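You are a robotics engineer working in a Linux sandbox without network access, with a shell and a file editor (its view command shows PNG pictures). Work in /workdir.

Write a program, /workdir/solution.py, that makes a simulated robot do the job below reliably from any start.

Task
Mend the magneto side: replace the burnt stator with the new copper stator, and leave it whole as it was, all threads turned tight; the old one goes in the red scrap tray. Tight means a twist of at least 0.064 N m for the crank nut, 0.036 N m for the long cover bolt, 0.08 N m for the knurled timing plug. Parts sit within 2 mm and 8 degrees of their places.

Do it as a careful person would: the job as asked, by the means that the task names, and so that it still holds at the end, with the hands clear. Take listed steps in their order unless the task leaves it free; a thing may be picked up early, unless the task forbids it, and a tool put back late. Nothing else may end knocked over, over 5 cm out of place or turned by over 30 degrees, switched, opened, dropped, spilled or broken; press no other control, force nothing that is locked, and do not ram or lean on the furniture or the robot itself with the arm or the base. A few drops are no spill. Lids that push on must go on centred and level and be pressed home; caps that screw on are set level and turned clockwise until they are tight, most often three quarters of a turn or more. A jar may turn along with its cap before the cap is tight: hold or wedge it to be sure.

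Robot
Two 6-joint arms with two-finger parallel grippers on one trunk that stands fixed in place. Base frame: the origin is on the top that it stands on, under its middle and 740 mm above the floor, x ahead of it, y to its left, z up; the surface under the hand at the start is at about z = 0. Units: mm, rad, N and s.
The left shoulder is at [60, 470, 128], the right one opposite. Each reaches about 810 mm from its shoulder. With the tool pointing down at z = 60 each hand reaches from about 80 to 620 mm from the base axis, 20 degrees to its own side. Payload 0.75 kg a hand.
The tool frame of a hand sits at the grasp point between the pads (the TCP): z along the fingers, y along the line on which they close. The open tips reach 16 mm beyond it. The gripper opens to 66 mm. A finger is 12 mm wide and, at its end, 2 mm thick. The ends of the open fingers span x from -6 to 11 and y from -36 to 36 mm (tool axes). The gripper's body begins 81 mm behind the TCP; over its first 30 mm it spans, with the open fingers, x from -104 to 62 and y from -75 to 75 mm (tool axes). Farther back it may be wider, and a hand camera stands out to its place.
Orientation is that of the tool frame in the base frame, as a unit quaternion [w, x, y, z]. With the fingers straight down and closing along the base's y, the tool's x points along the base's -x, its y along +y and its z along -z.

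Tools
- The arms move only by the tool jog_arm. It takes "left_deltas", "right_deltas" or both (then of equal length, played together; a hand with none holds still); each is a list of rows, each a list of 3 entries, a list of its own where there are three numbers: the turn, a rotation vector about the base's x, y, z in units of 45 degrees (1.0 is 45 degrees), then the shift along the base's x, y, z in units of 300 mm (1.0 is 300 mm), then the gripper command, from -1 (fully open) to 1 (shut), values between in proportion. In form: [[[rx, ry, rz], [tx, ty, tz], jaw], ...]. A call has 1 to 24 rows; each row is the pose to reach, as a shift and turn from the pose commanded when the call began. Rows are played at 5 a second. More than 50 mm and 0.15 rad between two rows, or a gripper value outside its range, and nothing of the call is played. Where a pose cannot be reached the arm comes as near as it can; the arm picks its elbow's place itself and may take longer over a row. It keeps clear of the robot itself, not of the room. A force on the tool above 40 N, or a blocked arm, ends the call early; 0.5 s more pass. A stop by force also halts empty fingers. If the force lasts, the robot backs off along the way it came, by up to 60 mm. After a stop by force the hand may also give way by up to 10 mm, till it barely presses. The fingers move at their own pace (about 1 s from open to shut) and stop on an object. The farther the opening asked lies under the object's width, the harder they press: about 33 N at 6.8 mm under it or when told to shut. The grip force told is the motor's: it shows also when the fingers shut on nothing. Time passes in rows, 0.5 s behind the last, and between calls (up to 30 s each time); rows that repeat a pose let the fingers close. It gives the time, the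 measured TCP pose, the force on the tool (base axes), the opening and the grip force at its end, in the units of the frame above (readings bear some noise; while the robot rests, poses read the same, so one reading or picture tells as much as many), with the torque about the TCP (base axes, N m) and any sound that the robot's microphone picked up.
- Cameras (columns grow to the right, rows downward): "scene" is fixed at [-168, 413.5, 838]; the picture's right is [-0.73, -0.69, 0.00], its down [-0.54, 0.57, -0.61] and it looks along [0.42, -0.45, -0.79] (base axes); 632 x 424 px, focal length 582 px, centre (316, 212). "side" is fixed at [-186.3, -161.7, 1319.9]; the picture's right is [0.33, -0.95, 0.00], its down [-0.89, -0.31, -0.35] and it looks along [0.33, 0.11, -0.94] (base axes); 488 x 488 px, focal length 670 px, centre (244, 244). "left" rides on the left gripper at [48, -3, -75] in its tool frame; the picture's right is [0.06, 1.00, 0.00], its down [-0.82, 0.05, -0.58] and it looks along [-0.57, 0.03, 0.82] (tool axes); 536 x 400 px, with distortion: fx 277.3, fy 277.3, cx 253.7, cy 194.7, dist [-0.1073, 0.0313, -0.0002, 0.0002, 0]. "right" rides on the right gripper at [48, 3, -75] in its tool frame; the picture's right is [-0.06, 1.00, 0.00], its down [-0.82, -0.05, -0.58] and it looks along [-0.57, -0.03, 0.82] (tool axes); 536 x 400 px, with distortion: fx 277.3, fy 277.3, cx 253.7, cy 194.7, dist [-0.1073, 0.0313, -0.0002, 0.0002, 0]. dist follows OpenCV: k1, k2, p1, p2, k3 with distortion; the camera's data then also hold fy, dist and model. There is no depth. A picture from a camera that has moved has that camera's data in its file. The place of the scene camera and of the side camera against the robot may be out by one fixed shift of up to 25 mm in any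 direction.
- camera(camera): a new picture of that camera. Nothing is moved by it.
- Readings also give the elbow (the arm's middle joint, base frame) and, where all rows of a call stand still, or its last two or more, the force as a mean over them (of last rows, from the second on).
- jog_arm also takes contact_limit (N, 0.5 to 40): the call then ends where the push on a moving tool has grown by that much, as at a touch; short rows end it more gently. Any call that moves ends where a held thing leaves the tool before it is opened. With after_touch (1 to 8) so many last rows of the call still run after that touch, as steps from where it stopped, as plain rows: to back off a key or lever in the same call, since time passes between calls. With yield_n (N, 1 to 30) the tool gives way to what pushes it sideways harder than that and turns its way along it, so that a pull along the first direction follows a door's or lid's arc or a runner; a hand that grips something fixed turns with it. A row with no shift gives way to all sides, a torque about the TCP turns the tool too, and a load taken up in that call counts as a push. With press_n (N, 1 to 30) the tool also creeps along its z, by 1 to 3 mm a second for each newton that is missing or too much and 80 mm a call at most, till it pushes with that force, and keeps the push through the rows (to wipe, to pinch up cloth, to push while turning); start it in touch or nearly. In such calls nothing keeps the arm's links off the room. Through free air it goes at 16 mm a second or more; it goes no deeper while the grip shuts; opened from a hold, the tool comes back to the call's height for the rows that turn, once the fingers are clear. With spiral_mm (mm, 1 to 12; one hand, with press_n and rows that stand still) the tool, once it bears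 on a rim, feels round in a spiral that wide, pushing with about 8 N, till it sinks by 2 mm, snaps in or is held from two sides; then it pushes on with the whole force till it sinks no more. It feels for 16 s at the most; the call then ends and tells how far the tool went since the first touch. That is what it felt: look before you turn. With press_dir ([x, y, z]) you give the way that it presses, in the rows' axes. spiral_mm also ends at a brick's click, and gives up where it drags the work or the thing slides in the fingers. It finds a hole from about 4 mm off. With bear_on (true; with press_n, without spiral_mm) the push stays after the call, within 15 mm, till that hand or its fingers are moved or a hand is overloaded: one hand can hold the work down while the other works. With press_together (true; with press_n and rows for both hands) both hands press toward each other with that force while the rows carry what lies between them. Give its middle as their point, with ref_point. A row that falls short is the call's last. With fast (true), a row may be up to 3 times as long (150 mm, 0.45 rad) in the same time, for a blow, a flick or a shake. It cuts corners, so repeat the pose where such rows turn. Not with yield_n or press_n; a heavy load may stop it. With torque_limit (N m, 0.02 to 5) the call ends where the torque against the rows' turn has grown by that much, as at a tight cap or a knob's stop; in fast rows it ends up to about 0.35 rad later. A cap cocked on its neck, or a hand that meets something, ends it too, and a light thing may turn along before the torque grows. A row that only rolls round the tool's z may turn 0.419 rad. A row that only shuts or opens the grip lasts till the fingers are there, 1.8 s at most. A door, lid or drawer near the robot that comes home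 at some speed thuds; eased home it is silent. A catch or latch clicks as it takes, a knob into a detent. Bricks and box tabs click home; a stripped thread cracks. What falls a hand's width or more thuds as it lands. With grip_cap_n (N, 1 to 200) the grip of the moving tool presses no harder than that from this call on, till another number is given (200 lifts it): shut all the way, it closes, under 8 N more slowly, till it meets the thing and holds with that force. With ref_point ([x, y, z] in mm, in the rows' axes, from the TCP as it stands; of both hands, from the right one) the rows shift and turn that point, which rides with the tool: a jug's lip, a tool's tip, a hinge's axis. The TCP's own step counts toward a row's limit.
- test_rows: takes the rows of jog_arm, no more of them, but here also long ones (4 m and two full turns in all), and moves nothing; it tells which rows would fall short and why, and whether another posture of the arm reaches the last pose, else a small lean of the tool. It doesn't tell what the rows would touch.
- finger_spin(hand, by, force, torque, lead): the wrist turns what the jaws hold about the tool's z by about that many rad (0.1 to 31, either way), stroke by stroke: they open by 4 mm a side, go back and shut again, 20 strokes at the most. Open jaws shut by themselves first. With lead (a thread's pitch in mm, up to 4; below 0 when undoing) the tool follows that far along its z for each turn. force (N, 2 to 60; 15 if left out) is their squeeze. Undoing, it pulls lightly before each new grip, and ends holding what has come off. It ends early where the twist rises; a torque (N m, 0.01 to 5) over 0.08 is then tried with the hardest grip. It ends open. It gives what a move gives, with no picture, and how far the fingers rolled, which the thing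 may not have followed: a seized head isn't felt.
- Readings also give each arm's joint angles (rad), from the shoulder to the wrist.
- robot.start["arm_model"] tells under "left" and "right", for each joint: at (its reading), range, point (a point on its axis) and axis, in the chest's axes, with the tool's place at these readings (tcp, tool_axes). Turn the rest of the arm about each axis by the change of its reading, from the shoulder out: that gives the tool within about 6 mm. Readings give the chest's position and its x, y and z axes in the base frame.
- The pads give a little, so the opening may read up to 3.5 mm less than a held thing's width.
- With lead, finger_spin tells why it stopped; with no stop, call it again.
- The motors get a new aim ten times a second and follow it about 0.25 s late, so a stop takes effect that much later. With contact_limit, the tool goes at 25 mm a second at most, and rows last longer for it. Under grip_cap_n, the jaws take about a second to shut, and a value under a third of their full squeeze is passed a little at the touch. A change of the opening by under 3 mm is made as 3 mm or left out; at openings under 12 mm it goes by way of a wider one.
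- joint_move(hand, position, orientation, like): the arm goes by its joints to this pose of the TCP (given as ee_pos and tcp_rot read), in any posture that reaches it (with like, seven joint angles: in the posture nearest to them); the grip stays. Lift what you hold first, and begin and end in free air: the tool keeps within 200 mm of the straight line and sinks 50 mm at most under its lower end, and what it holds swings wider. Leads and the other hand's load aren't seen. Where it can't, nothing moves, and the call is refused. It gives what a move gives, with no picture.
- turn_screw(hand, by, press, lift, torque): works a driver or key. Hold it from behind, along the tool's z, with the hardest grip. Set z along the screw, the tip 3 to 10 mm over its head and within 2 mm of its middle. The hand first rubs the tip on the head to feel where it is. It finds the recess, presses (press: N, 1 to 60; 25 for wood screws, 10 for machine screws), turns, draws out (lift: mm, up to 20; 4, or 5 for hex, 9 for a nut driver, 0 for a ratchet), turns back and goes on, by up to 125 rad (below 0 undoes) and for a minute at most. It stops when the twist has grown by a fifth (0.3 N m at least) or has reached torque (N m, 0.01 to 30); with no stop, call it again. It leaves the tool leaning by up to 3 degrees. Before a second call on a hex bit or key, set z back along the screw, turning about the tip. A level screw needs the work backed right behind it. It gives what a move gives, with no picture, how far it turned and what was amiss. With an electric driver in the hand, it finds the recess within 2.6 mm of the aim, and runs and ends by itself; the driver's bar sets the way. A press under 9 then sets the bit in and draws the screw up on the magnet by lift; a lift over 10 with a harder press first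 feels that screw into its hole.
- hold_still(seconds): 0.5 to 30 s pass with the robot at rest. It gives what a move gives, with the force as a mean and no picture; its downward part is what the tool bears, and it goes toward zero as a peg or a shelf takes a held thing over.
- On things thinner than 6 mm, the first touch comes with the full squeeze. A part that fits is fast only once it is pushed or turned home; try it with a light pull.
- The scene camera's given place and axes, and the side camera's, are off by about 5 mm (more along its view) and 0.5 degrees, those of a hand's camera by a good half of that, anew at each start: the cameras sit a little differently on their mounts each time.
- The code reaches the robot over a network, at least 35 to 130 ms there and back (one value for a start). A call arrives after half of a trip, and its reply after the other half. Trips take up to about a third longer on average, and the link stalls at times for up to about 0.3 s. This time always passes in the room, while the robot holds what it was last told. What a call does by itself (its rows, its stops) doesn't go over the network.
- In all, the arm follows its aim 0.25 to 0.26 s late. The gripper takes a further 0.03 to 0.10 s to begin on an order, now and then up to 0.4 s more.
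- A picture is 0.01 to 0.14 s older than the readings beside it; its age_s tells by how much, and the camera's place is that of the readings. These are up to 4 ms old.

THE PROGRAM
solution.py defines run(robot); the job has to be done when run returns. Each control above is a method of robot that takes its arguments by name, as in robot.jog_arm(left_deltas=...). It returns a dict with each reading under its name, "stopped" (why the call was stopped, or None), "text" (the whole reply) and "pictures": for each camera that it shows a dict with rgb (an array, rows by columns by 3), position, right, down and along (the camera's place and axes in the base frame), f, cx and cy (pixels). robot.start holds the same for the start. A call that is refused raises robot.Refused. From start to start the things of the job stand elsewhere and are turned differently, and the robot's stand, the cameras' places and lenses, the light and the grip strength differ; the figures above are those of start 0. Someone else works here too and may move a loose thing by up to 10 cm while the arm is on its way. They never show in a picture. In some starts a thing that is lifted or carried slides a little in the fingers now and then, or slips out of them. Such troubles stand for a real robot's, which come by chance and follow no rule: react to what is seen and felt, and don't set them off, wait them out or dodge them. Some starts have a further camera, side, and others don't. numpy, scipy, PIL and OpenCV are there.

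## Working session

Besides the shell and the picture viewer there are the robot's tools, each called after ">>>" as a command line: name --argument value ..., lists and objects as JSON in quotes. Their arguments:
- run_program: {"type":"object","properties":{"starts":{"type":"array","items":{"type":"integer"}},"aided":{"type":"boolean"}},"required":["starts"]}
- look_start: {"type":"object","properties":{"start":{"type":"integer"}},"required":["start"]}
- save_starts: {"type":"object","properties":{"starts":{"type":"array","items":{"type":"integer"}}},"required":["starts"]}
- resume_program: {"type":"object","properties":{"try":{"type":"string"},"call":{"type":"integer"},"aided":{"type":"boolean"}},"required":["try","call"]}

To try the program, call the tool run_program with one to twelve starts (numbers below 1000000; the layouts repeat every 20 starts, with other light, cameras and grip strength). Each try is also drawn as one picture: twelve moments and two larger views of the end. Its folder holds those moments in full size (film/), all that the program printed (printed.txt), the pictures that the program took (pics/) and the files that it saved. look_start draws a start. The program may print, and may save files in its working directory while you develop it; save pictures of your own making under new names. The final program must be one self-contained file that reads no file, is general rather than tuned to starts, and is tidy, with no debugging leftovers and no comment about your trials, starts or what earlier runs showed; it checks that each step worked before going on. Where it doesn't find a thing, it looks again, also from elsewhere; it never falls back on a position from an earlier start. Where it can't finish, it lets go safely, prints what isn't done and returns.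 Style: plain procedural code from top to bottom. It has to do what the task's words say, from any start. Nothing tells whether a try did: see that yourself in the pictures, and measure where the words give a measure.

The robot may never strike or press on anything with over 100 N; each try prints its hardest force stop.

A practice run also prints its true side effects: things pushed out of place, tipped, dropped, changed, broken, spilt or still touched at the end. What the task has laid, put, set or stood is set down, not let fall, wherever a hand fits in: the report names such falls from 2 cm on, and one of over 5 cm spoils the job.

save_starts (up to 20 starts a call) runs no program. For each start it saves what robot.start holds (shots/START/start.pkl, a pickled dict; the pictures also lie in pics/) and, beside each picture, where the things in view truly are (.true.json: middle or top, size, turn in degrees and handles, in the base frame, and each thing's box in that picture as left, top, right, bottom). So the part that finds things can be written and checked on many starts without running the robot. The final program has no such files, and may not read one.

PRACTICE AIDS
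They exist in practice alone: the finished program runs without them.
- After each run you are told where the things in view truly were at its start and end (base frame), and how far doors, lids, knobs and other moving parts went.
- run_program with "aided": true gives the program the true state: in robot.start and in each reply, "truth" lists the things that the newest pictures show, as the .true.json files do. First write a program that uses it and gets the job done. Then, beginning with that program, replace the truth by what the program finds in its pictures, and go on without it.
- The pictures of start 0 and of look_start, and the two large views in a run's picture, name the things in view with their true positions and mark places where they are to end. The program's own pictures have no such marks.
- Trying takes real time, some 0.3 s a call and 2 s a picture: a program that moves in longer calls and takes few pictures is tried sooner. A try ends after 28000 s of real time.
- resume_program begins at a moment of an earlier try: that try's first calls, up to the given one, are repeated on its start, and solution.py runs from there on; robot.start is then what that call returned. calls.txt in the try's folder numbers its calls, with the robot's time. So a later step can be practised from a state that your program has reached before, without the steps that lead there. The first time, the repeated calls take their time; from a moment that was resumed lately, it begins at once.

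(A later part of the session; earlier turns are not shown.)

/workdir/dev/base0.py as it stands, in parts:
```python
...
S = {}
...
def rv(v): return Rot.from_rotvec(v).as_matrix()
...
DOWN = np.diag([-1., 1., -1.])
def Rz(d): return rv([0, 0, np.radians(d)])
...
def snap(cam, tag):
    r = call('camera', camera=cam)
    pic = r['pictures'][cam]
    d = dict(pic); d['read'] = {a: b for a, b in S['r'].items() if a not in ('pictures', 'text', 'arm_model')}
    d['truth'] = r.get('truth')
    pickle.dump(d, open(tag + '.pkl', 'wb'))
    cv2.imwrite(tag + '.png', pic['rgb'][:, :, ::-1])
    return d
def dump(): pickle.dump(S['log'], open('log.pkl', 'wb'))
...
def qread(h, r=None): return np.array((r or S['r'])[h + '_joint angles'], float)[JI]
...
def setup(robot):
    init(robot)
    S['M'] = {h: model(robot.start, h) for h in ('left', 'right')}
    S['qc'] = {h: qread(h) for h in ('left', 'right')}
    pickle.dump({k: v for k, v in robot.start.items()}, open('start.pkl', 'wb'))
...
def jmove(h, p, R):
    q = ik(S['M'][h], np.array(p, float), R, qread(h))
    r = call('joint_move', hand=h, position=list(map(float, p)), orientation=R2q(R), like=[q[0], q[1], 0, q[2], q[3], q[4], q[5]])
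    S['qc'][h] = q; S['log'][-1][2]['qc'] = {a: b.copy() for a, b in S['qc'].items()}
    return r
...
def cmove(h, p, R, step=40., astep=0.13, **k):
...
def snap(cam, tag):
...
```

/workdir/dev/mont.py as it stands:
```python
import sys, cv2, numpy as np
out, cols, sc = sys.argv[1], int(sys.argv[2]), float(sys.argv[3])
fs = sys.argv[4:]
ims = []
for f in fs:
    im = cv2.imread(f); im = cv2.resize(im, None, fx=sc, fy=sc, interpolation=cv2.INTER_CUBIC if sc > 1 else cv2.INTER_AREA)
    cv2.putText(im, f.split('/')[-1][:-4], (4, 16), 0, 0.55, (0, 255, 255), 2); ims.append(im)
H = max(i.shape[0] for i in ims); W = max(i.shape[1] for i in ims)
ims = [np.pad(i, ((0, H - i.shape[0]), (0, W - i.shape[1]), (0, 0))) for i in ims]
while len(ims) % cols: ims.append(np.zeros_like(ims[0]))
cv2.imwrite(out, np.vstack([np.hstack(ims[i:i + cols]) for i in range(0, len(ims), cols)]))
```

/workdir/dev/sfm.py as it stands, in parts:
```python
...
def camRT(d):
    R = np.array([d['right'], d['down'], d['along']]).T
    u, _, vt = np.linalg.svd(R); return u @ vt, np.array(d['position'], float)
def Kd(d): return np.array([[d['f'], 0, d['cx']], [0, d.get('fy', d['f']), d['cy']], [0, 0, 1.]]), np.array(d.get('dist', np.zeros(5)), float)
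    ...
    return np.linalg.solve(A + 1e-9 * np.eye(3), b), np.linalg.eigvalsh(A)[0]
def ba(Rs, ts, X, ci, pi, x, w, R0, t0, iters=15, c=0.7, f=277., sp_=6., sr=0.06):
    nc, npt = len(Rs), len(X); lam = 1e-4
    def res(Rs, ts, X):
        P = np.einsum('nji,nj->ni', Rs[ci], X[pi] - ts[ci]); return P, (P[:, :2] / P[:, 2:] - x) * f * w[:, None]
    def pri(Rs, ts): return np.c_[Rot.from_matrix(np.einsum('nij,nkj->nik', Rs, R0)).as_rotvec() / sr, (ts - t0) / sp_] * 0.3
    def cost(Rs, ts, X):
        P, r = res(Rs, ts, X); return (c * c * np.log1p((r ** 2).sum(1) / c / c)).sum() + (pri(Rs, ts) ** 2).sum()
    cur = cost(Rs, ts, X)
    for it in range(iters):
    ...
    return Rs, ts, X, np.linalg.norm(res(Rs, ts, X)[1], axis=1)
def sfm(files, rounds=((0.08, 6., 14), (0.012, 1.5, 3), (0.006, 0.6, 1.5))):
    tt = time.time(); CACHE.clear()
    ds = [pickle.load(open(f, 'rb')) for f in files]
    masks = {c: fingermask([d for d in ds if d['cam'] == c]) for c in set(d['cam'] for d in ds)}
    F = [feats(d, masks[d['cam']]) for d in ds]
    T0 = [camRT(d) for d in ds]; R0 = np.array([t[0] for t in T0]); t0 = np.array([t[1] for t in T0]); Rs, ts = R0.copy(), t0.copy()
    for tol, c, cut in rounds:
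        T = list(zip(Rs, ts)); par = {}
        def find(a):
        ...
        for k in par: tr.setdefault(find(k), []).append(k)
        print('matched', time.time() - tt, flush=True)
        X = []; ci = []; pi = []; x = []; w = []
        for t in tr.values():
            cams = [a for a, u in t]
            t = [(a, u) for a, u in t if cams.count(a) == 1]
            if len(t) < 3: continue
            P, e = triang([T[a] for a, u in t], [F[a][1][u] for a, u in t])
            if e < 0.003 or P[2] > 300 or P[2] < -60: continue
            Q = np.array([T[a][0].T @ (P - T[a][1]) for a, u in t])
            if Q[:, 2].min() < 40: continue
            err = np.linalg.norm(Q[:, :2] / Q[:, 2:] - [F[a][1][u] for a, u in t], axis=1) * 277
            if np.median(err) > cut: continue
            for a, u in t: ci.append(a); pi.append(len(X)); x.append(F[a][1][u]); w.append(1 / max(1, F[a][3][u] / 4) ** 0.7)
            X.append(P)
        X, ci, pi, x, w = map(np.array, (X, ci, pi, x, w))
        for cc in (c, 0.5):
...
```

View /tmp/m0.png

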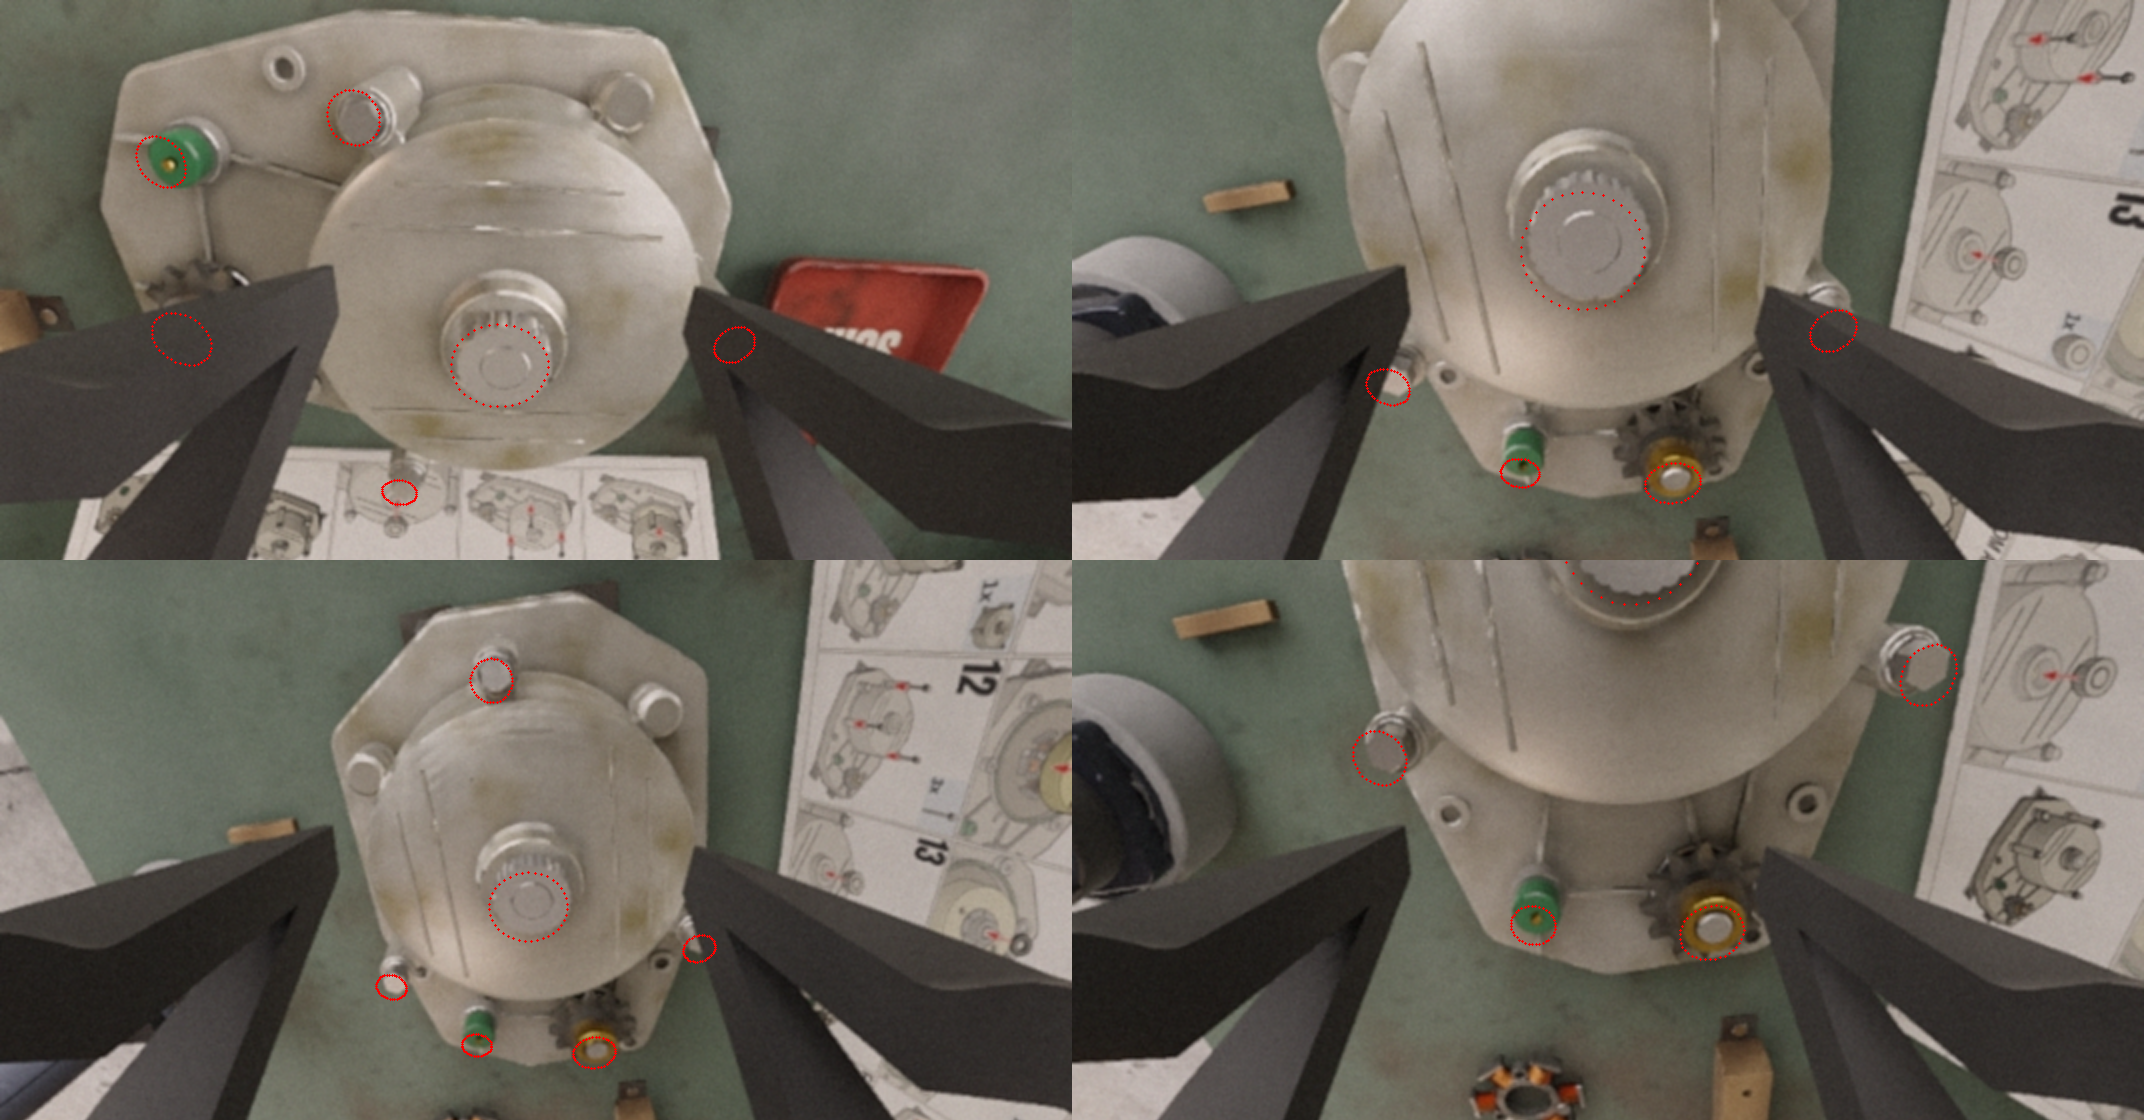

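```bash
cd /workdir; cat > /tmp/t.py <<'EOF'
__name__='x'
exec(open('/workdir/dev/sfm.py').read())
import json
def proj(d,R,t,P):
    K,D=Kd(d); Q=(np.atleast_2d(P)-t)@R
    return cv2.projectPoints(Q.astype(float),np.zeros(3),np.zeros(3),K,D)[0].reshape(-1,2)
def circ(c,r): a=np.linspace(0,2*np.pi,40); return np.c_[c[0]+r*np.cos(a),c[1]+r*np.sin(a),c[2]+0*a]
for s in range(20):
    st=pickle.load(open(f'shots/{s}/start.pkl','rb'))
    for cam in ('left','right','scene','side'):
        d=st['pictures'][cam]; R,t=camRT(d); out=[]
        for th in json.load(open(f'shots/{s}/pics/000_{cam}.true.json'))['things']:
            if th['name'] in('knurled timing plug','sprocket collar','copper stator') and 'box' in th:
                b=th['box']
                if b[0]<2 or b[1]<2 or b[2]>d['rgb'].shape[1]-3: continue
                c=th['centre']; P=np.vstack([circ([c[0],c[1],z],th['size'][0]/2) for z in th['foot_top_z']]); p=proj(d,R,t,P)
                out.append((th['name'][:7],np.round(np.array([(b[0]+b[2])/2,(b[1]+b[3])/2])-(p.min(0)+p.max(0))/2,1).tolist()))
        print(s,cam,round(d['f']),out,end=' | ')
    print()
EOF
python3 /tmp/t.py
```

```text
0 left 277 [] | 0 right 277 [('sprocke', [-13.1, 1.1])] | 0 scene 582 [('copper ', [3.7, -7.5]), ('sprocke', [1.1, -7.0]), ('knurled', [0.0, -8.3])] | 0 side 670 [('copper ', [-3.0, -0.2]), ('sprocke', [-3.8, -1.2]), ('knurled', [-4.7, -1.8])] | 
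1 left 277 [] | 1 right 277 [] | 1 scene 582 [('copper ', [0.5, -6.0]), ('sprocke', [5.1, -7.1]), ('knurled', [4.7, -9.5])] | 1 side 608 [('copper ', [-2.9, 1.4]), ('sprocke', [-2.5, -0.5]), ('knurled', [-3.0, -1.7])] | 
2 left 277 [('sprocke', [40.1, 31.9])] | 2 right 277 [('sprocke', [-14.6, 10.9])] | 2 scene 582 [('copper ', [-3.6, -5.8]), ('sprocke', [-3.1, -6.3]), ('knurled', [-4.2, -8.0])] | 2 side 663 [('copper ', [-0.5, -4.0]), ('sprocke', [-1.2, -5.1]), ('knurled', [-1.9, -7.1])] | 
3 left 277 [] | 3 right 277 [] | 3 scene 509 [('copper ', [1.5, -13.1]), ('sprocke', [0.6, -12.9]), ('knurled', [0.8, -15.7])] | 3 side 570 [('copper ', [0.7, -2.5]), ('sprocke', [2.2, -3.8]), ('knurled', [1.7, -5.6])] | 
4 left 277 [] | 4 right 277 [] | 4 scene 542 [('copper ', [5.6, -9.5]), ('sprocke', [5.7, -10.6]), ('knurled', [5.2, -13.9])] | 4 side 613 [('copper ', [4.9, 6.0]), ('sprocke', [4.0, 3.5]), ('knurled', [2.5, 0.9])] | 
5 left 277 [] | 5 right 277 [] | 5 scene 558 [('copper ', [1.0, 1.9]), ('sprocke', [0.5, 1.9]), ('knurled', [-0.3, 0.7])] | 5 side 670 [('copper ', [-2.2, -5.1]), ('sprocke', [-3.6, -5.6]), ('knurled', [-4.1, -5.9])] | 
6 left 277 [('sprocke', [16.0, 9.3]), ('knurled', [9.3, 6.4])] | 6 right 277 [('sprocke', [-0.2, -2.4])] | 6 scene 582 [('copper ', [0.1, -8.7]), ('sprocke', [1.5, -7.0]), ('knurled', [1.4, -8.2])] | 6 side 636 [('copper ', [-1.9, 2.0]), ('sprocke', [-0.7, 0.4]), ('knurled', [-1.3, -1.5])] | 
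7 left 277 [] | 7 right 277 [] | 7 scene 570 [('copper ', [-0.1, -3.9]), ('sprocke', [1.9, -3.0]), ('knurled', [1.8, -5.0])] | 7 side 532 [('copper ', [-0.7, 2.1]), ('sprocke', [-1.1, 0.8]), ('knurled', [-1.2, 0.1])] | 
8 left 277 [] | 8 right 277 [('sprocke', [-2.2, -3.9])] | 8 scene 481 [('copper ', [1.9, -1.4]), ('sprocke', [-0.1, -2.2]), ('knurled', [-1.0, -3.4])] | 8 side 670 [('copper ', [4.1, -8.9]), ('sprocke', [2.0, -9.1]), ('knurled', [1.7, -8.6])] | 
9 left 277 [] | 9 right 277 [] | 9 scene 431 [('copper ', [-2.5, -10.8]), ('sprocke', [-0.1, -10.2]), ('knurled', [-0.6, -11.6])] | 9 side 429 [('copper ', [2.7, -2.7]), ('sprocke', [1.6, -3.6]), ('knurled', [1.0, -4.2])] | 
10 left 277 [('sprocke', [29.4, -12.6])] | 10 right 277 [('sprocke', [-24.7, 10.9])] | 10 scene 550 [('copper ', [-1.9, -5.5]), ('sprocke', [-1.1, -5.9]), ('knurled', [-1.4, -8.1])] | 10 side 518 [('copper ', [6.6, -4.8]), ('sprocke', [5.2, -5.4]), ('knurled', [4.7, -5.4])] | 
11 left 277 [] | 11 right 277 [] | 11 scene 516 [('copper ', [-0.1, -6.7]), ('sprocke', [-0.3, -6.3]), ('knurled', [-0.7, -7.6])] | 11 side 554 [('copper ', [2.8, 0.7]), ('sprocke', [2.8, -0.8]), ('knurled', [2.6, -1.5])] | 
12 left 277 [] | 12 right 277 [('sprocke', [-18.8, 6.6])] | 12 scene 439 [('copper ', [-3.4, 0.3]), ('sprocke', [-1.9, -2.9]), ('knurled', [-3.4, -5.7])] | 12 side 670 [('copper ', [3.5, -2.1]), ('sprocke', [2.7, -2.9]), ('knurled', [2.3, -2.9])] | 
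13 left 277 [] | 13 right 277 [] | 13 scene 576 [('copper ', [5.7, -4.8]), ('sprocke', [5.3, -6.0]), ('knurled', [5.9, -8.2])] | 13 side 670 [('copper ', [-2.3, -1.6]), ('sprocke', [-2.8, -2.3]), ('knurled', [-3.3, -3.5])] | 
14 left 277 [] | 14 right 277 [] | 14 scene 432 [('copper ', [3.3, 1.2]), ('sprocke', [2.6, 1.6]), ('knurled', [2.7, 1.0])] | 14 side 670 [('copper ', [3.8, -1.8]), ('sprocke', [3.6, -2.7]), ('knurled', [3.7, -3.6])] | 
15 left 277 [] | 15 right 277 [] | 15 scene 506 [('copper ', [1.9, -3.2]), ('sprocke', [2.1, -4.2]), ('knurled', [2.2, -6.7])] | 15 side 503 [('copper ', [-1.3, -0.6]), ('sprocke', [-2.8, -1.1]), ('knurled', [-4.7, -0.8])] | 
16 left 277 [] | 16 right 277 [('sprocke', [-26.0, 17.8]), ('knurled', [-37.8, 15.7])] | 16 scene 582 [('copper ', [-6.5, 0.6]), ('sprocke', [-6.1, -0.6]), ('knurled', [-6.2, -1.6])] | 16 side 490 [('copper ', [3.6, -2.9]), ('sprocke', [0.6, -3.2]), ('knurled', [0.2, -2.6])] | 
17 left 277 [] | 17 right 277 [] | 17 scene 582 [('copper ', [5.9, -4.2]), ('sprocke', [2.8, -4.9]), ('knurled', [1.8, -7.2])] | 17 side 498 [('copper ', [-0.2, 1.7]), ('sprocke', [0.2, 0.5]), ('knurled', [-0.5, -0.3])] | 
18 left 277 [] | 18 right 277 [] | 18 scene 502 [('copper ', [2.3, -4.8]), ('sprocke', [1.1, -5.2]), ('knurled', [1.5, -7.2])] | 18 side 456 [('copper ', [-3.0, 1.9]), ('sprocke', [-1.8, 2.1]), ('knurled', [-1.6, 0.7])] | 
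19 left 277 [] | 19 right 277 [('sprocke', [-1.0, 3.7])] | 19 scene 582 [('copper ', [3.8, -0.9]), ('sprocke', [-2.7, -1.2]), ('knurled', [-3.6, -2.9])] | 19 side 505 [('copper ', [3.8, 1.2]), ('sprocke', [4.3, -1.9]), ('knurled', [3.0, -4.0])] | 
```

```bash
cd /workdir; cat >> dev/base0.py <<'EOF'
SH = {'left': np.array([60, 470.]), 'right': np.array([60, -470.])}
def radial(h, p):
    d = np.array(p[:2]) - SH[h]; return np.degrees(np.arctan2(d[1], d[0]))
def tr(name, r=None): return [t for t in (r or S['r'])['truth'] if t['name'] == name]
EOF
cat dev/base0.py > solution.py; cat >> solution.py <<'EOF'
def run(robot):
    setup(robot)
    E = np.array(tr('knurled timing plug')[0]['centre']) * [1, 1, 0]
    park = {'left': [250, 380, 280], 'right': [250, -380, 280]}
    for h in park: jmove(h, park[h], DOWN)
    for h in ('left', 'right'):
        n = 0; sg = 1 if h == 'left' else -1
        u = np.r_[E[:2] - SH[h], 0]; D = np.linalg.norm(u); u /= D; v = np.cross([0, 0, 1], u) * sg
        back = max(0, D - 500)
        for (a, b, z, yaw, t1, t2) in [(-120, 0, 230, 0, 0, 0), (-60, 0, 230, 0, 0, 0), (-60, 0, 230, 40, 0, 0), (-60, 0, 230, -40, 0, 0), (-20, 0, 220, -80, 0, 0), (-20, 0, 220, 80, 0, 0), (0, 0, 220, 120, 0, 0), (0, 0, 220, 60, 0, 0), (0, 0, 220, 0, 0, 0), (0, 0, 220, -60, 0, 0), (0, 0, 220, -120, 0, 0),
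                                 (-30, 50, 200, -40, 0, 0), (-30, -50, 200, 40, 0, 0), (-80, -50, 180, 30, 0, 0), (-80, 50, 180, -30, 0, 0), (-80, 0, 170, 0, 0, 0), (-80, 0, 220, 0, 15, 0), (-60, 0, 220, 0, -15, 0), (-60, 0, 220, 0, 0, 15), (-60, 0, 220, 0, 0, -15),
                                 (-60, 0, 300, 0, 0, 0), (-160, 0, 280, 0, 0, 0), (-200, 0, 180, 0, 0, 0), (-200, 0, 110, 0, 0, 0), (-200, 80, 150, -20, 0, 0), (-250, 40, 170, -10, 0, 0), (-250, 40, 90, -10, 0, 0)]:
            p = E + u * (a - back * (a > -100)) + v * b + [0, 0, z]
            R = rv(np.radians(t1) * np.cross([0, 0, 1], u) + np.radians(t2) * u) @ Rz(radial(h, p) + sg * yaw) @ DOWN
            r = cmove(h, p, R)
            print(h, p, yaw, np.round((qread(h) - S['qc'][h]) * 1000), qread(h), r[h + '_force'], r[h + '_moment'])
            snap(h, f'{h[0]}{n:03d}'); n += 1
        cmove(h, park[h], DOWN)
    dump()
EOF
```

```text
(no output)
```

>>> run_program --starts '[2,10,16]' --aided true

```text
start 2: the program ran to its end; ended at 114 s after 114 calls; force stops 0; side effects: none; picture: runs/004_start2/film.png
truly, at the start (base frame, mm): small sprocket middle [220.0, -122.0, 69.0], turned -90.0 degrees; domed magneto cover middle [194.0, 19.0, 94.0], turned -90.0 degrees; neutral switch middle [150.0, -115.0, 64.0], turned -90.0 degrees; copper stator middle [107.0, -226.0, 8.0], turned 70.0 degrees; sprocket collar middle [220.0, -122.0, 81.0], turned -90.0 degrees; long cover bolt middle [266.0, -28.0, 88.0], turned -90.0 degrees; long cover bolt middle [192.0, 90.0, 88.0], turned -90.0 degrees; long cover bolt middle [127.0, -32.0, 88.0], turned -90.0 degrees; knurled timing plug middle [195.0, 10.0, 130.0], turned -90.0 degrees; mag scrap top [226.0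, 229.0, 4.0], turned -86.0 degrees; leaflet middle [446.0, -118.0, 133.0], turned -87.0 degrees; red scrap tray middle [226.0, 229.0, 11.0], turned -86.0 degrees
truly, at the end (base frame, mm): small sprocket middle [220.0, -122.0, 69.0], turned -90.0 degrees; domed magneto cover middle [194.0, 19.0, 94.0], turned -90.0 degrees; neutral switch middle [150.0, -115.0, 64.0], turned -90.0 degrees; copper stator middle [107.0, -226.0, 8.0], turned 70.0 degrees; sprocket collar middle [220.0, -122.0, 81.0], turned -90.0 degrees; long cover bolt middle [266.0, -28.0, 88.0], turned -90.0 degrees; long cover bolt middle [192.0, 90.0, 88.0], turned -90.0 degrees; long cover bolt middle [127.0, -32.0, 88.0], turned -90.0 degrees; knurled timing plug middle [195.0, 10.0, 130.0], turned -90.0 degrees; mag scrap top [226.0, 229.0, 4.0], turned -86.0 degrees; red scrap tray middle [226.0, 229.0, 11.0], turned -86.0 degrees; leaflet middle [446.0, -118.0, 133.0], turned -87.0 degrees
 -2. -1.  6.] [ 1.3   0.56  0.82 -0.    1.79  0.01] [2.2, 7.3, 4.5] [-0.25, 0.13, 0.02]
right [195.  10. 220.] -60 [ 0. 13. 11.  1. -4. 10.] [ 1.3   0.56  0.82  0.    1.79 -1.04] [1.7, 5.1, 2.8] [-0.16, 0.1, 0.0]
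right [195.  10. 220.] -120 [ 0. 13. 11.  1. -3.  2.] [ 1.3   0.56  0.82  0.    1.79 -2.09] [0.1, 5.8, 2.8] [-0.17, 0.14, -0.01]
right [235.01 -32.42 200.  ] -40 [ 1. 32.  1. -1.  1. -4.] [ 1.19  0.43  1.11 -0.    1.64 -0.7 ] [8.3, 19.4, 4.6] [-0.33, 0.07, 0.01]
right [138.75  -5.34 200.  ] 40 [-2. 20.  9.  2.  0. -6.] [1.4  0.42 1.12 0.   1.63 0.69] [-0.8, -5.2, -4.5] [0.14, -0.04, -0.02]
right [125.21 -53.47 180.  ] 30 [-1. 30. -4.  2.  3.  6.] [1.41 0.25 1.44 0.   1.48 0.53] [3.1, 14.4, 2.8] [-0.26, 0.04, 0.01]
right [221.47 -80.55 180.  ] -30 [ 4. 21. 12. -2.  1.  7.] [ 1.18  0.24  1.46 -0.    1.48 -0.52] [-1.5, -1.6, -5.3] [0.15, 0.06, -0.06]
right [173.34 -67.01 170.  ] 0 [ 0. 24. -1. -2.  2. -2.] [ 1.3   0.24  1.49 -0.    1.44 -0.  ] [2.9, 12.8, 2.4] [-0.29, 0.18, -0.01]
right [173.34 -67.01 220.  ] 0 [  0.  -1.  27.  -2. -15.  -1.] [ 1.3   0.4   1.09 -0.    1.93 -0.  ] [-4.1, -15.0, -6.3] [0.2, -0.2, -0.01]
right [178.76 -47.76 220.  ] 0 [-2. 27. -2.  2.  8. -2.] [ 1.29  0.12  1.5   0.    1.29 -0.  ] [4.3, 13.7, 3.4] [-0.26, 0.05, 0.02]
right [178.76 -47.76 220.  ] 0 [  1.   3.  20.  -6. -10.   1.] [ 1.18  0.29  1.26  0.26  1.64 -0.1 ] [-5.7, -11.4, -5.6] [0.17, -0.18, -0.09]
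right [178.76 -47.76 220.  ] 0 [ 0.  3.  9.  6. -6. -1.] [ 1.41  0.29  1.25 -0.26  1.64  0.1 ] [-1.6, -8.2, -2.5] [0.3, 0.06, 0.07]
right [178.76 -47.76 300.  ] 0 [ 0.  4. 18. -7. -5.  1.] [ 1.3   0.36  0.85 -0.01  1.95  0.  ] [-4.2, -15.0, -10.1] [0.22, -0.2, -0.05]
right [ 151.68 -144.02  280.  ] 0 [-4. 28. -7. -5.  7. -2.] [ 1.29 -0.03  1.46 -0.01  1.74 -0.  ] [3.4, 11.0, 6.3] [-0.33, -0.04, 0.01]
right [ 140.85 -182.53  180.  ] 0 [ 0. 16.  1. -3.  8. -1.] [ 1.3  -0.17  1.94 -0.    1.4  -0.  ] [2.9, 9.6, 2.1] [-0.24, -0.05, 0.02]
right [ 140.85 -182.53  110.  ] 0 [ 2. -5.  1. -3. 10. -1.] [ 1.3  -0.12  2.11 -0.    1.16 -0.  ] [-0.3, 1.2, 3.6] [-0.27, -0.03, 0.05]
right [ 217.86 -204.19  150.  ] -20 [ 3. 15. 18. -3. -7.  8.] [ 1.04 -0.11  2.   -0.    1.28 -0.34] [0.3, 1.7, -6.8] [0.3, -0.05, -0.08]
right [ 165.82 -241.49  170.  ] -10 [-4. 17. -4. -2. -1. -5.] [ 1.13 -0.32  2.1  -0.    1.36 -0.18] [3.3, 8.1, 1.3] [0.22, -0.23, 0.02]
right [ 165.82 -241.49   90.  ] -10 [-3. -1. -2. -2. 11. -3.] [ 1.13 -0.23  2.3  -0.    1.08 -0.18] [0.5, 0.7, 4.5] [-0.26, 0.06, 0.05]

start 10: the program ran to its end; ended at 114 s after 114 calls; force stops 0; side effects: none; picture: runs/004_start10/film.png
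truly, at the start (base frame, mm): small sprocket middle [270.0, -172.0, 69.0], turned -90.0 degrees; domed magneto cover middle [244.0, -31.0, 94.0], turned -90.0 degrees; neutral switch middle [200.0, -165.0, 64.0], turned -90.0 degrees; copper stator middle [198.0, -254.0, 9.0], turned 174.0 degrees; sprocket collar middle [270.0, -172.0, 81.0], turned -90.0 degrees; long cover bolt middle [316.0, -78.0, 88.0], turned -90.0 degrees; long cover bolt middle [242.0, 40.0, 88.0], turned -90.0 degrees; long cover bolt middle [177.0, -82.0, 88.0], turned -90.0 degrees; knurled timing plug middle [245.0, -40.0, 130.0], turned -90.0 degrees; mag scrap top [165.0, 220.0, 4.0], turned -85.0 degrees; leaflet middle [501.0, -140.0, 133.0], turned -102.0 degrees; red scrap tray middle [165.0, 220.0, 11.0], turned -85.0 degrees
truly, at the end (base frame, mm): small sprocket middle [270.0, -172.0, 69.0], turned -90.0 degrees; domed magneto cover middle [244.0, -31.0, 94.0], turned -90.0 degrees; neutral switch middle [200.0, -165.0, 64.0], turned -90.0 degrees; copper stator middle [198.0, -254.0, 9.0], turned 174.0 degrees; sprocket collar middle [270.0, -172.0, 81.0], turned -90.0 degrees; long cover bolt middle [316.0, -78.0, 88.0], turned -90.0 degrees; long cover bolt middle [242.0, 40.0, 88.0], turned -90.0 degrees; long cover bolt middle [177.0, -82.0, 88.0], turned -90.0 degrees; knurled timing plug middle [245.0, -40.0, 130.0], turned -90.0 degrees; mag scrap top [165.0, 220.0, 4.0], turned -85.0 degrees; red scrap tray middle [165.0, 220.0, 11.0], turned -85.0 degrees; leaflet middle [501.0, -140.0, 133.0], turned -102.0 degrees
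  2. -2.  4.] [1.16 0.4  1.06 0.   1.7  0.  ] [-3.8, -9.5, -1.9] [-0.14, 0.11, 0.0]
right [245. -40. 220.] -60 [-1.  9.  7.  3.  2.  8.] [ 1.16  0.41  1.06  0.    1.7  -1.04] [-2.4, -5.6, -1.6] [0.01, 0.08, -0.03]
right [245. -40. 220.] -120 [-1. 10.  7.  1.  3.  2.] [ 1.16  0.41  1.06  0.    1.7  -2.09] [-1.9, -5.8, -1.4] [-0.07, 0.11, -0.01]
right [279.07 -87.32 200.  ] -40 [ 3. 33. -1. -3.  5. -4.] [ 1.05  0.32  1.28 -0.    1.58 -0.7 ] [8.1, 16.0, 2.4] [-0.28, 0.1, 0.0]
right [187.21 -47.8  200.  ] 40 [ 3. 15. 10. -1.  1. -2.] [1.28 0.3  1.3  0.   1.57 0.69] [-2.7, -7.8, -4.3] [0.23, -0.01, 0.01]
right [167.45 -93.73 180.  ] 30 [-0. 29. -1. -0.  3.  6.] [1.29 0.14 1.58 0.   1.44 0.53] [3.2, 12.4, 2.3] [-0.18, 0.07, -0.03]
right [ 259.31 -133.25  180.  ] -30 [-1. 20. 13.  0.  2.  0.] [ 1.03  0.14  1.6   0.    1.44 -0.52] [-1.8, -2.7, -6.1] [0.17, -0.27, -0.01]
right [ 213.38 -113.49  170.  ] 0 [-0. 20. -2. -0.  3. -6.] [ 1.16  0.13  1.62  0.    1.41 -0.01] [3.7, 8.3, 1.8] [-0.17, 0.21, 0.0]
right [ 213.38 -113.49  220.  ] 0 [ 2.  4. 15. -3. -8. -1.] [ 1.17  0.28  1.26 -0.    1.87 -0.  ] [-5.1, -10.9, -4.9] [0.12, -0.18, -0.01]
right [221.29 -95.12 220.  ] 0 [-2. 28. -4.  2. 13. -2.] [ 1.16  0.02  1.63  0.    1.27 -0.  ] [5.6, 11.3, 1.5] [-0.13, 0.17, 0.01]
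right [221.29 -95.12 220.  ] 0 [ 4.  3. 15. -9. -5.  3.] [ 1.04  0.18  1.41  0.25  1.6  -0.12] [-4.9, -9.5, -4.8] [0.06, -0.2, -0.09]
right [221.29 -95.12 220.  ] 0 [-0.  6.  8.  9. -1. -4.] [ 1.29  0.18  1.4  -0.25  1.6   0.12] [-2.4, -9.4, -3.5] [0.25, 0.07, 0.07]
right [221.29 -95.12 300.  ] 0 [ 4.  4. 14. -5. -0.  3.] [ 1.17  0.22  1.06 -0.01  1.88  0.  ] [-6.1, -10.7, -8.4] [0.2, -0.22, -0.1]
right [ 181.77 -186.97  280.  ] 0 [-3. 23. -5. -5.  7. -2.] [ 1.16 -0.13  1.57 -0.01  1.73 -0.  ] [4.4, 8.9, 6.0] [-0.28, -0.03, -0.02]
right [ 165.96 -223.72  180.  ] 0 [-3. 20. -5. -3. 11. -2.] [ 1.16 -0.27  2.03 -0.    1.41 -0.  ] [3.8, 8.2, 2.2] [-0.18, -0.04, 0.03]
right [ 165.96 -223.72  110.  ] 0 [-2.  4. -6. -3. 10. -1.] [ 1.16 -0.21  2.2  -0.    1.16 -0.  ] [0.0, -0.4, 4.2] [-0.19, -0.01, 0.06]
right [ 239.45 -255.33  150.  ] -20 [ 1. 13. 16. -3. -3.  8.] [ 0.88 -0.21  2.09 -0.    1.28 -0.34] [1.5, -0.1, -7.1] [0.13, -0.15, 0.01]
right [ 182.94 -285.46  170.  ] -10 [-2. 15. -1. -2. -0. -5.] [ 0.98 -0.42  2.19 -0.    1.39 -0.18] [4.3, 5.9, 1.5] [0.25, -0.07, -0.05]
right [ 182.94 -285.46   90.  ] -10 [-0. -1. -4. -2. 11.  2.] [ 0.98 -0.34  2.39 -0.    1.09 -0.17] [0.2, -0.1, 4.2] [-0.08, 0.14, -0.05]

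start 16: the program ran to its end; ended at 121 s after 114 calls; force stops 0; side effects: none; picture: runs/004_start16/film.png
truly, at the start (base frame, mm): small sprocket middle [270.0, -72.0, 69.0], turned -90.0 degrees; domed magneto cover middle [244.0, 69.0, 94.0], turned -90.0 degrees; neutral switch middle [200.0, -65.0, 64.0], turned -90.0 degrees; copper stator middle [61.0, -233.0, 8.0], turned 158.0 degrees; sprocket collar middle [270.0, -72.0, 81.0], turned -90.0 degrees; long cover bolt middle [316.0, 22.0, 88.0], turned -90.0 degrees; long cover bolt middle [242.0, 140.0, 88.0], turned -90.0 degrees; long cover bolt middle [177.0, 18.0, 88.0], turned -90.0 degrees; knurled timing plug middle [245.0, 60.0, 130.0], turned -90.0 degrees; mag scrap top [210.0, 274.0, 4.0], turned -95.0 degrees; red scrap tray middle [210.0, 274.0, 11.0], turned -95.0 degrees; leaflet middle [513.0, -98.0, 133.0], turned -88.0 degrees
truly, at the end (base frame, mm): small sprocket middle [270.0, -72.0, 69.0], turned -90.0 degrees; domed magneto cover middle [244.0, 69.0, 94.0], turned -90.0 degrees; oil seal middle [270.0, -72.0, 55.0], turned -90.0 degrees; neutral switch middle [200.0, -65.0, 64.0], turned -90.0 degrees; copper stator middle [61.0, -233.0, 8.0], turned 158.0 degrees; sprocket collar middle [270.0, -72.0, 81.0], turned -90.0 degrees; long cover bolt middle [316.0, 22.0, 88.0], turned -90.0 degrees; long cover bolt middle [242.0, 140.0, 88.0], turned -90.0 degrees; long cover bolt middle [177.0, 18.0, 88.0], turned -90.0 degrees; knurled timing plug middle [245.0, 60.0, 130.0], turned -90.0 degrees; mag scrap top [210.0, 274.0, 4.0], turned -95.0 degrees; red scrap tray middle [210.0, 274.0, 11.0], turned -95.0 degrees; leaflet middle [513.0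, -98.0, 133.0], turned -88.0 degrees
 1.  1.] [1.23 0.56 0.8  0.   1.8  0.  ] [0.3, 1.4, 1.3] [-0.09, -0.02, 0.01]
right [224.78   2.07 220.  ] -60 [-1. 11.  7.  1.  4.  1.] [ 1.23  0.56  0.8   0.    1.8  -1.05] [-2.2, -4.4, 0.2] [-0.23, 0.05, -0.02]
right [224.78   2.07 220.  ] -120 [-1. 12.  6.  1.  5.  4.] [ 1.23  0.56  0.8   0.    1.8  -2.09] [-2.1, -4.3, -1.1] [-0.21, 0.1, 0.0]
right [262.1  -42.73 200.  ] -40 [ 2. 35. -5.  1.  9. -4.] [ 1.13  0.44  1.09  0.    1.65 -0.7 ] [8.4, 20.3, 5.1] [-0.29, 0.08, 0.0]
right [167.68  -9.78 200.  ] 40 [-2. 17. 21. -1. -5. -2.] [1.34 0.42 1.12 0.   1.63 0.69] [-0.9, -1.8, -3.7] [-0.17, -0.1, -0.01]
right [151.21 -56.99 180.  ] 30 [ 1. 27. -5. -0.  8.  8.] [1.35 0.25 1.44 0.   1.49 0.53] [3.3, 15.3, 2.7] [-0.21, 0.0, -0.03]
right [245.62 -89.94 180.  ] -30 [ 4. 18. 11. -2. -2.  4.] [ 1.12  0.24  1.45 -0.    1.48 -0.52] [0.0, 0.9, -2.2] [0.09, -0.01, -0.01]
right [198.41 -73.46 170.  ] 0 [-5. 21. -1. -0.  4. -8.] [ 1.23  0.24  1.48  0.    1.45 -0.01] [3.2, 8.2, 0.5] [0.24, -0.18, 0.04]
right [198.41 -73.46 220.  ] 0 [ -1.  -3.  31.  -3. -15.  -4.] [ 1.23  0.41  1.08 -0.    1.93 -0.01] [-4.7, -14.7, -6.2] [0.13, -0.15, 0.03]
right [205.   -54.58 220.  ] 0 [-3. 28. -2.  2.  9. -4.] [ 1.23  0.13  1.5   0.    1.29 -0.01] [5.5, 13.6, 4.4] [-0.16, 0.15, 0.02]
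right [205.   -54.58 220.  ] 0 [ 3.  1. 22. -8. -8.  2.] [ 1.12  0.29  1.25  0.25  1.64 -0.1 ] [-6.4, -12.6, -5.1] [0.15, -0.22, -0.07]
right [205.   -54.58 220.  ] 0 [-5.  3.  8. 11. -5. -1.] [ 1.35  0.29  1.24 -0.25  1.64  0.1 ] [-0.9, -2.3, 0.4] [0.28, 0.02, 0.08]
right [205.   -54.58 300.  ] 0 [ 2. 10. 10. -5.  0.  1.] [ 1.24  0.37  0.84 -0.01  1.96  0.  ] [-6.3, -16.9, -12.2] [0.23, -0.2, -0.02]
right [192.27 -91.06 280.  ] 0 [ 1. 33. -9. -3.  8.  1.] [ 1.24  0.2   1.17 -0.    1.8   0.  ] [6.1, 15.3, 7.1] [-0.24, -0.01, 0.0]
right [ 179.09 -128.83  180.  ] 0 [-3. 26. -5. -3.  7.  1.] [ 1.23  0.04  1.71 -0.    1.42  0.  ] [4.1, 12.1, 2.9] [-0.2, -0.01, 0.0]
right [ 179.09 -128.83  110.  ] 0 [-5. -0. -2. -5. 10. -4.] [ 1.23  0.08  1.87 -0.01  1.2  -0.01] [0.4, 1.9, 5.2] [-0.21, 0.0, -0.01]
right [ 254.62 -155.19  150.  ] -20 [-1. 19. 13.  0. -0.  6.] [ 1.02  0.09  1.76  0.    1.32 -0.34] [-1.5, -3.3, -5.3] [0.25, -0.11, -0.03]
right [ 200.38 -189.22  170.  ] -10 [ -9.  20.   3.   0. -10.  -8.] [ 1.1  -0.11  1.92  0.    1.35 -0.18] [5.1, 8.5, 0.8] [0.24, -0.23, 0.04]
right [ 200.38 -189.22   90.  ] -10 [-9.  3. -2.  0.  6. -5.] [ 1.1  -0.03  2.09  0.    1.09 -0.18] [1.4, 0.5, 4.9] [-0.1, 0.19, -0.02]
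```

```bash
cd /workdir; ls runs
```

```text
002_start8
003_start8
004_start10
004_start16
004_start2
```

```bash
cd /workdir; export OMP_NUM_THREADS=1 OPENBLAS_NUM_THREADS=1; sed -i 's/rounds=((0.08, 6., 14), (0.012/rounds=((0.25, 12., 45), (0.05, 3., 8), (0.012/; s/P\[2\] < -60/P[2] < -120/; s/sp_=6., sr=0.06/sp_=15., sr=0.15/' dev/sfm.py
(python3 dev/sfm.py /tmp/s16.pkl 'runs/004_start16/[lr]0*.pkl' > /tmp/o16 &  python3 dev/sfm.py /tmp/s2.pkl 'runs/004_start2/[lr]0*.pkl' > /tmp/o2; wait); python3 dev/sfm.py /tmp/s10.pkl 'runs/004_start10/[lr]0*.pkl' > /tmp/o10; paste /tmp/o16 /tmp/o2 /tmp/o10 | column -t -s $'\t'; cd runs/004_start2; python3 ../../dev/mont.py /tmp/m0.png 4 0.9 l00[0-9].png l01[0-5].png
```

```text
bash: column: command not found
```

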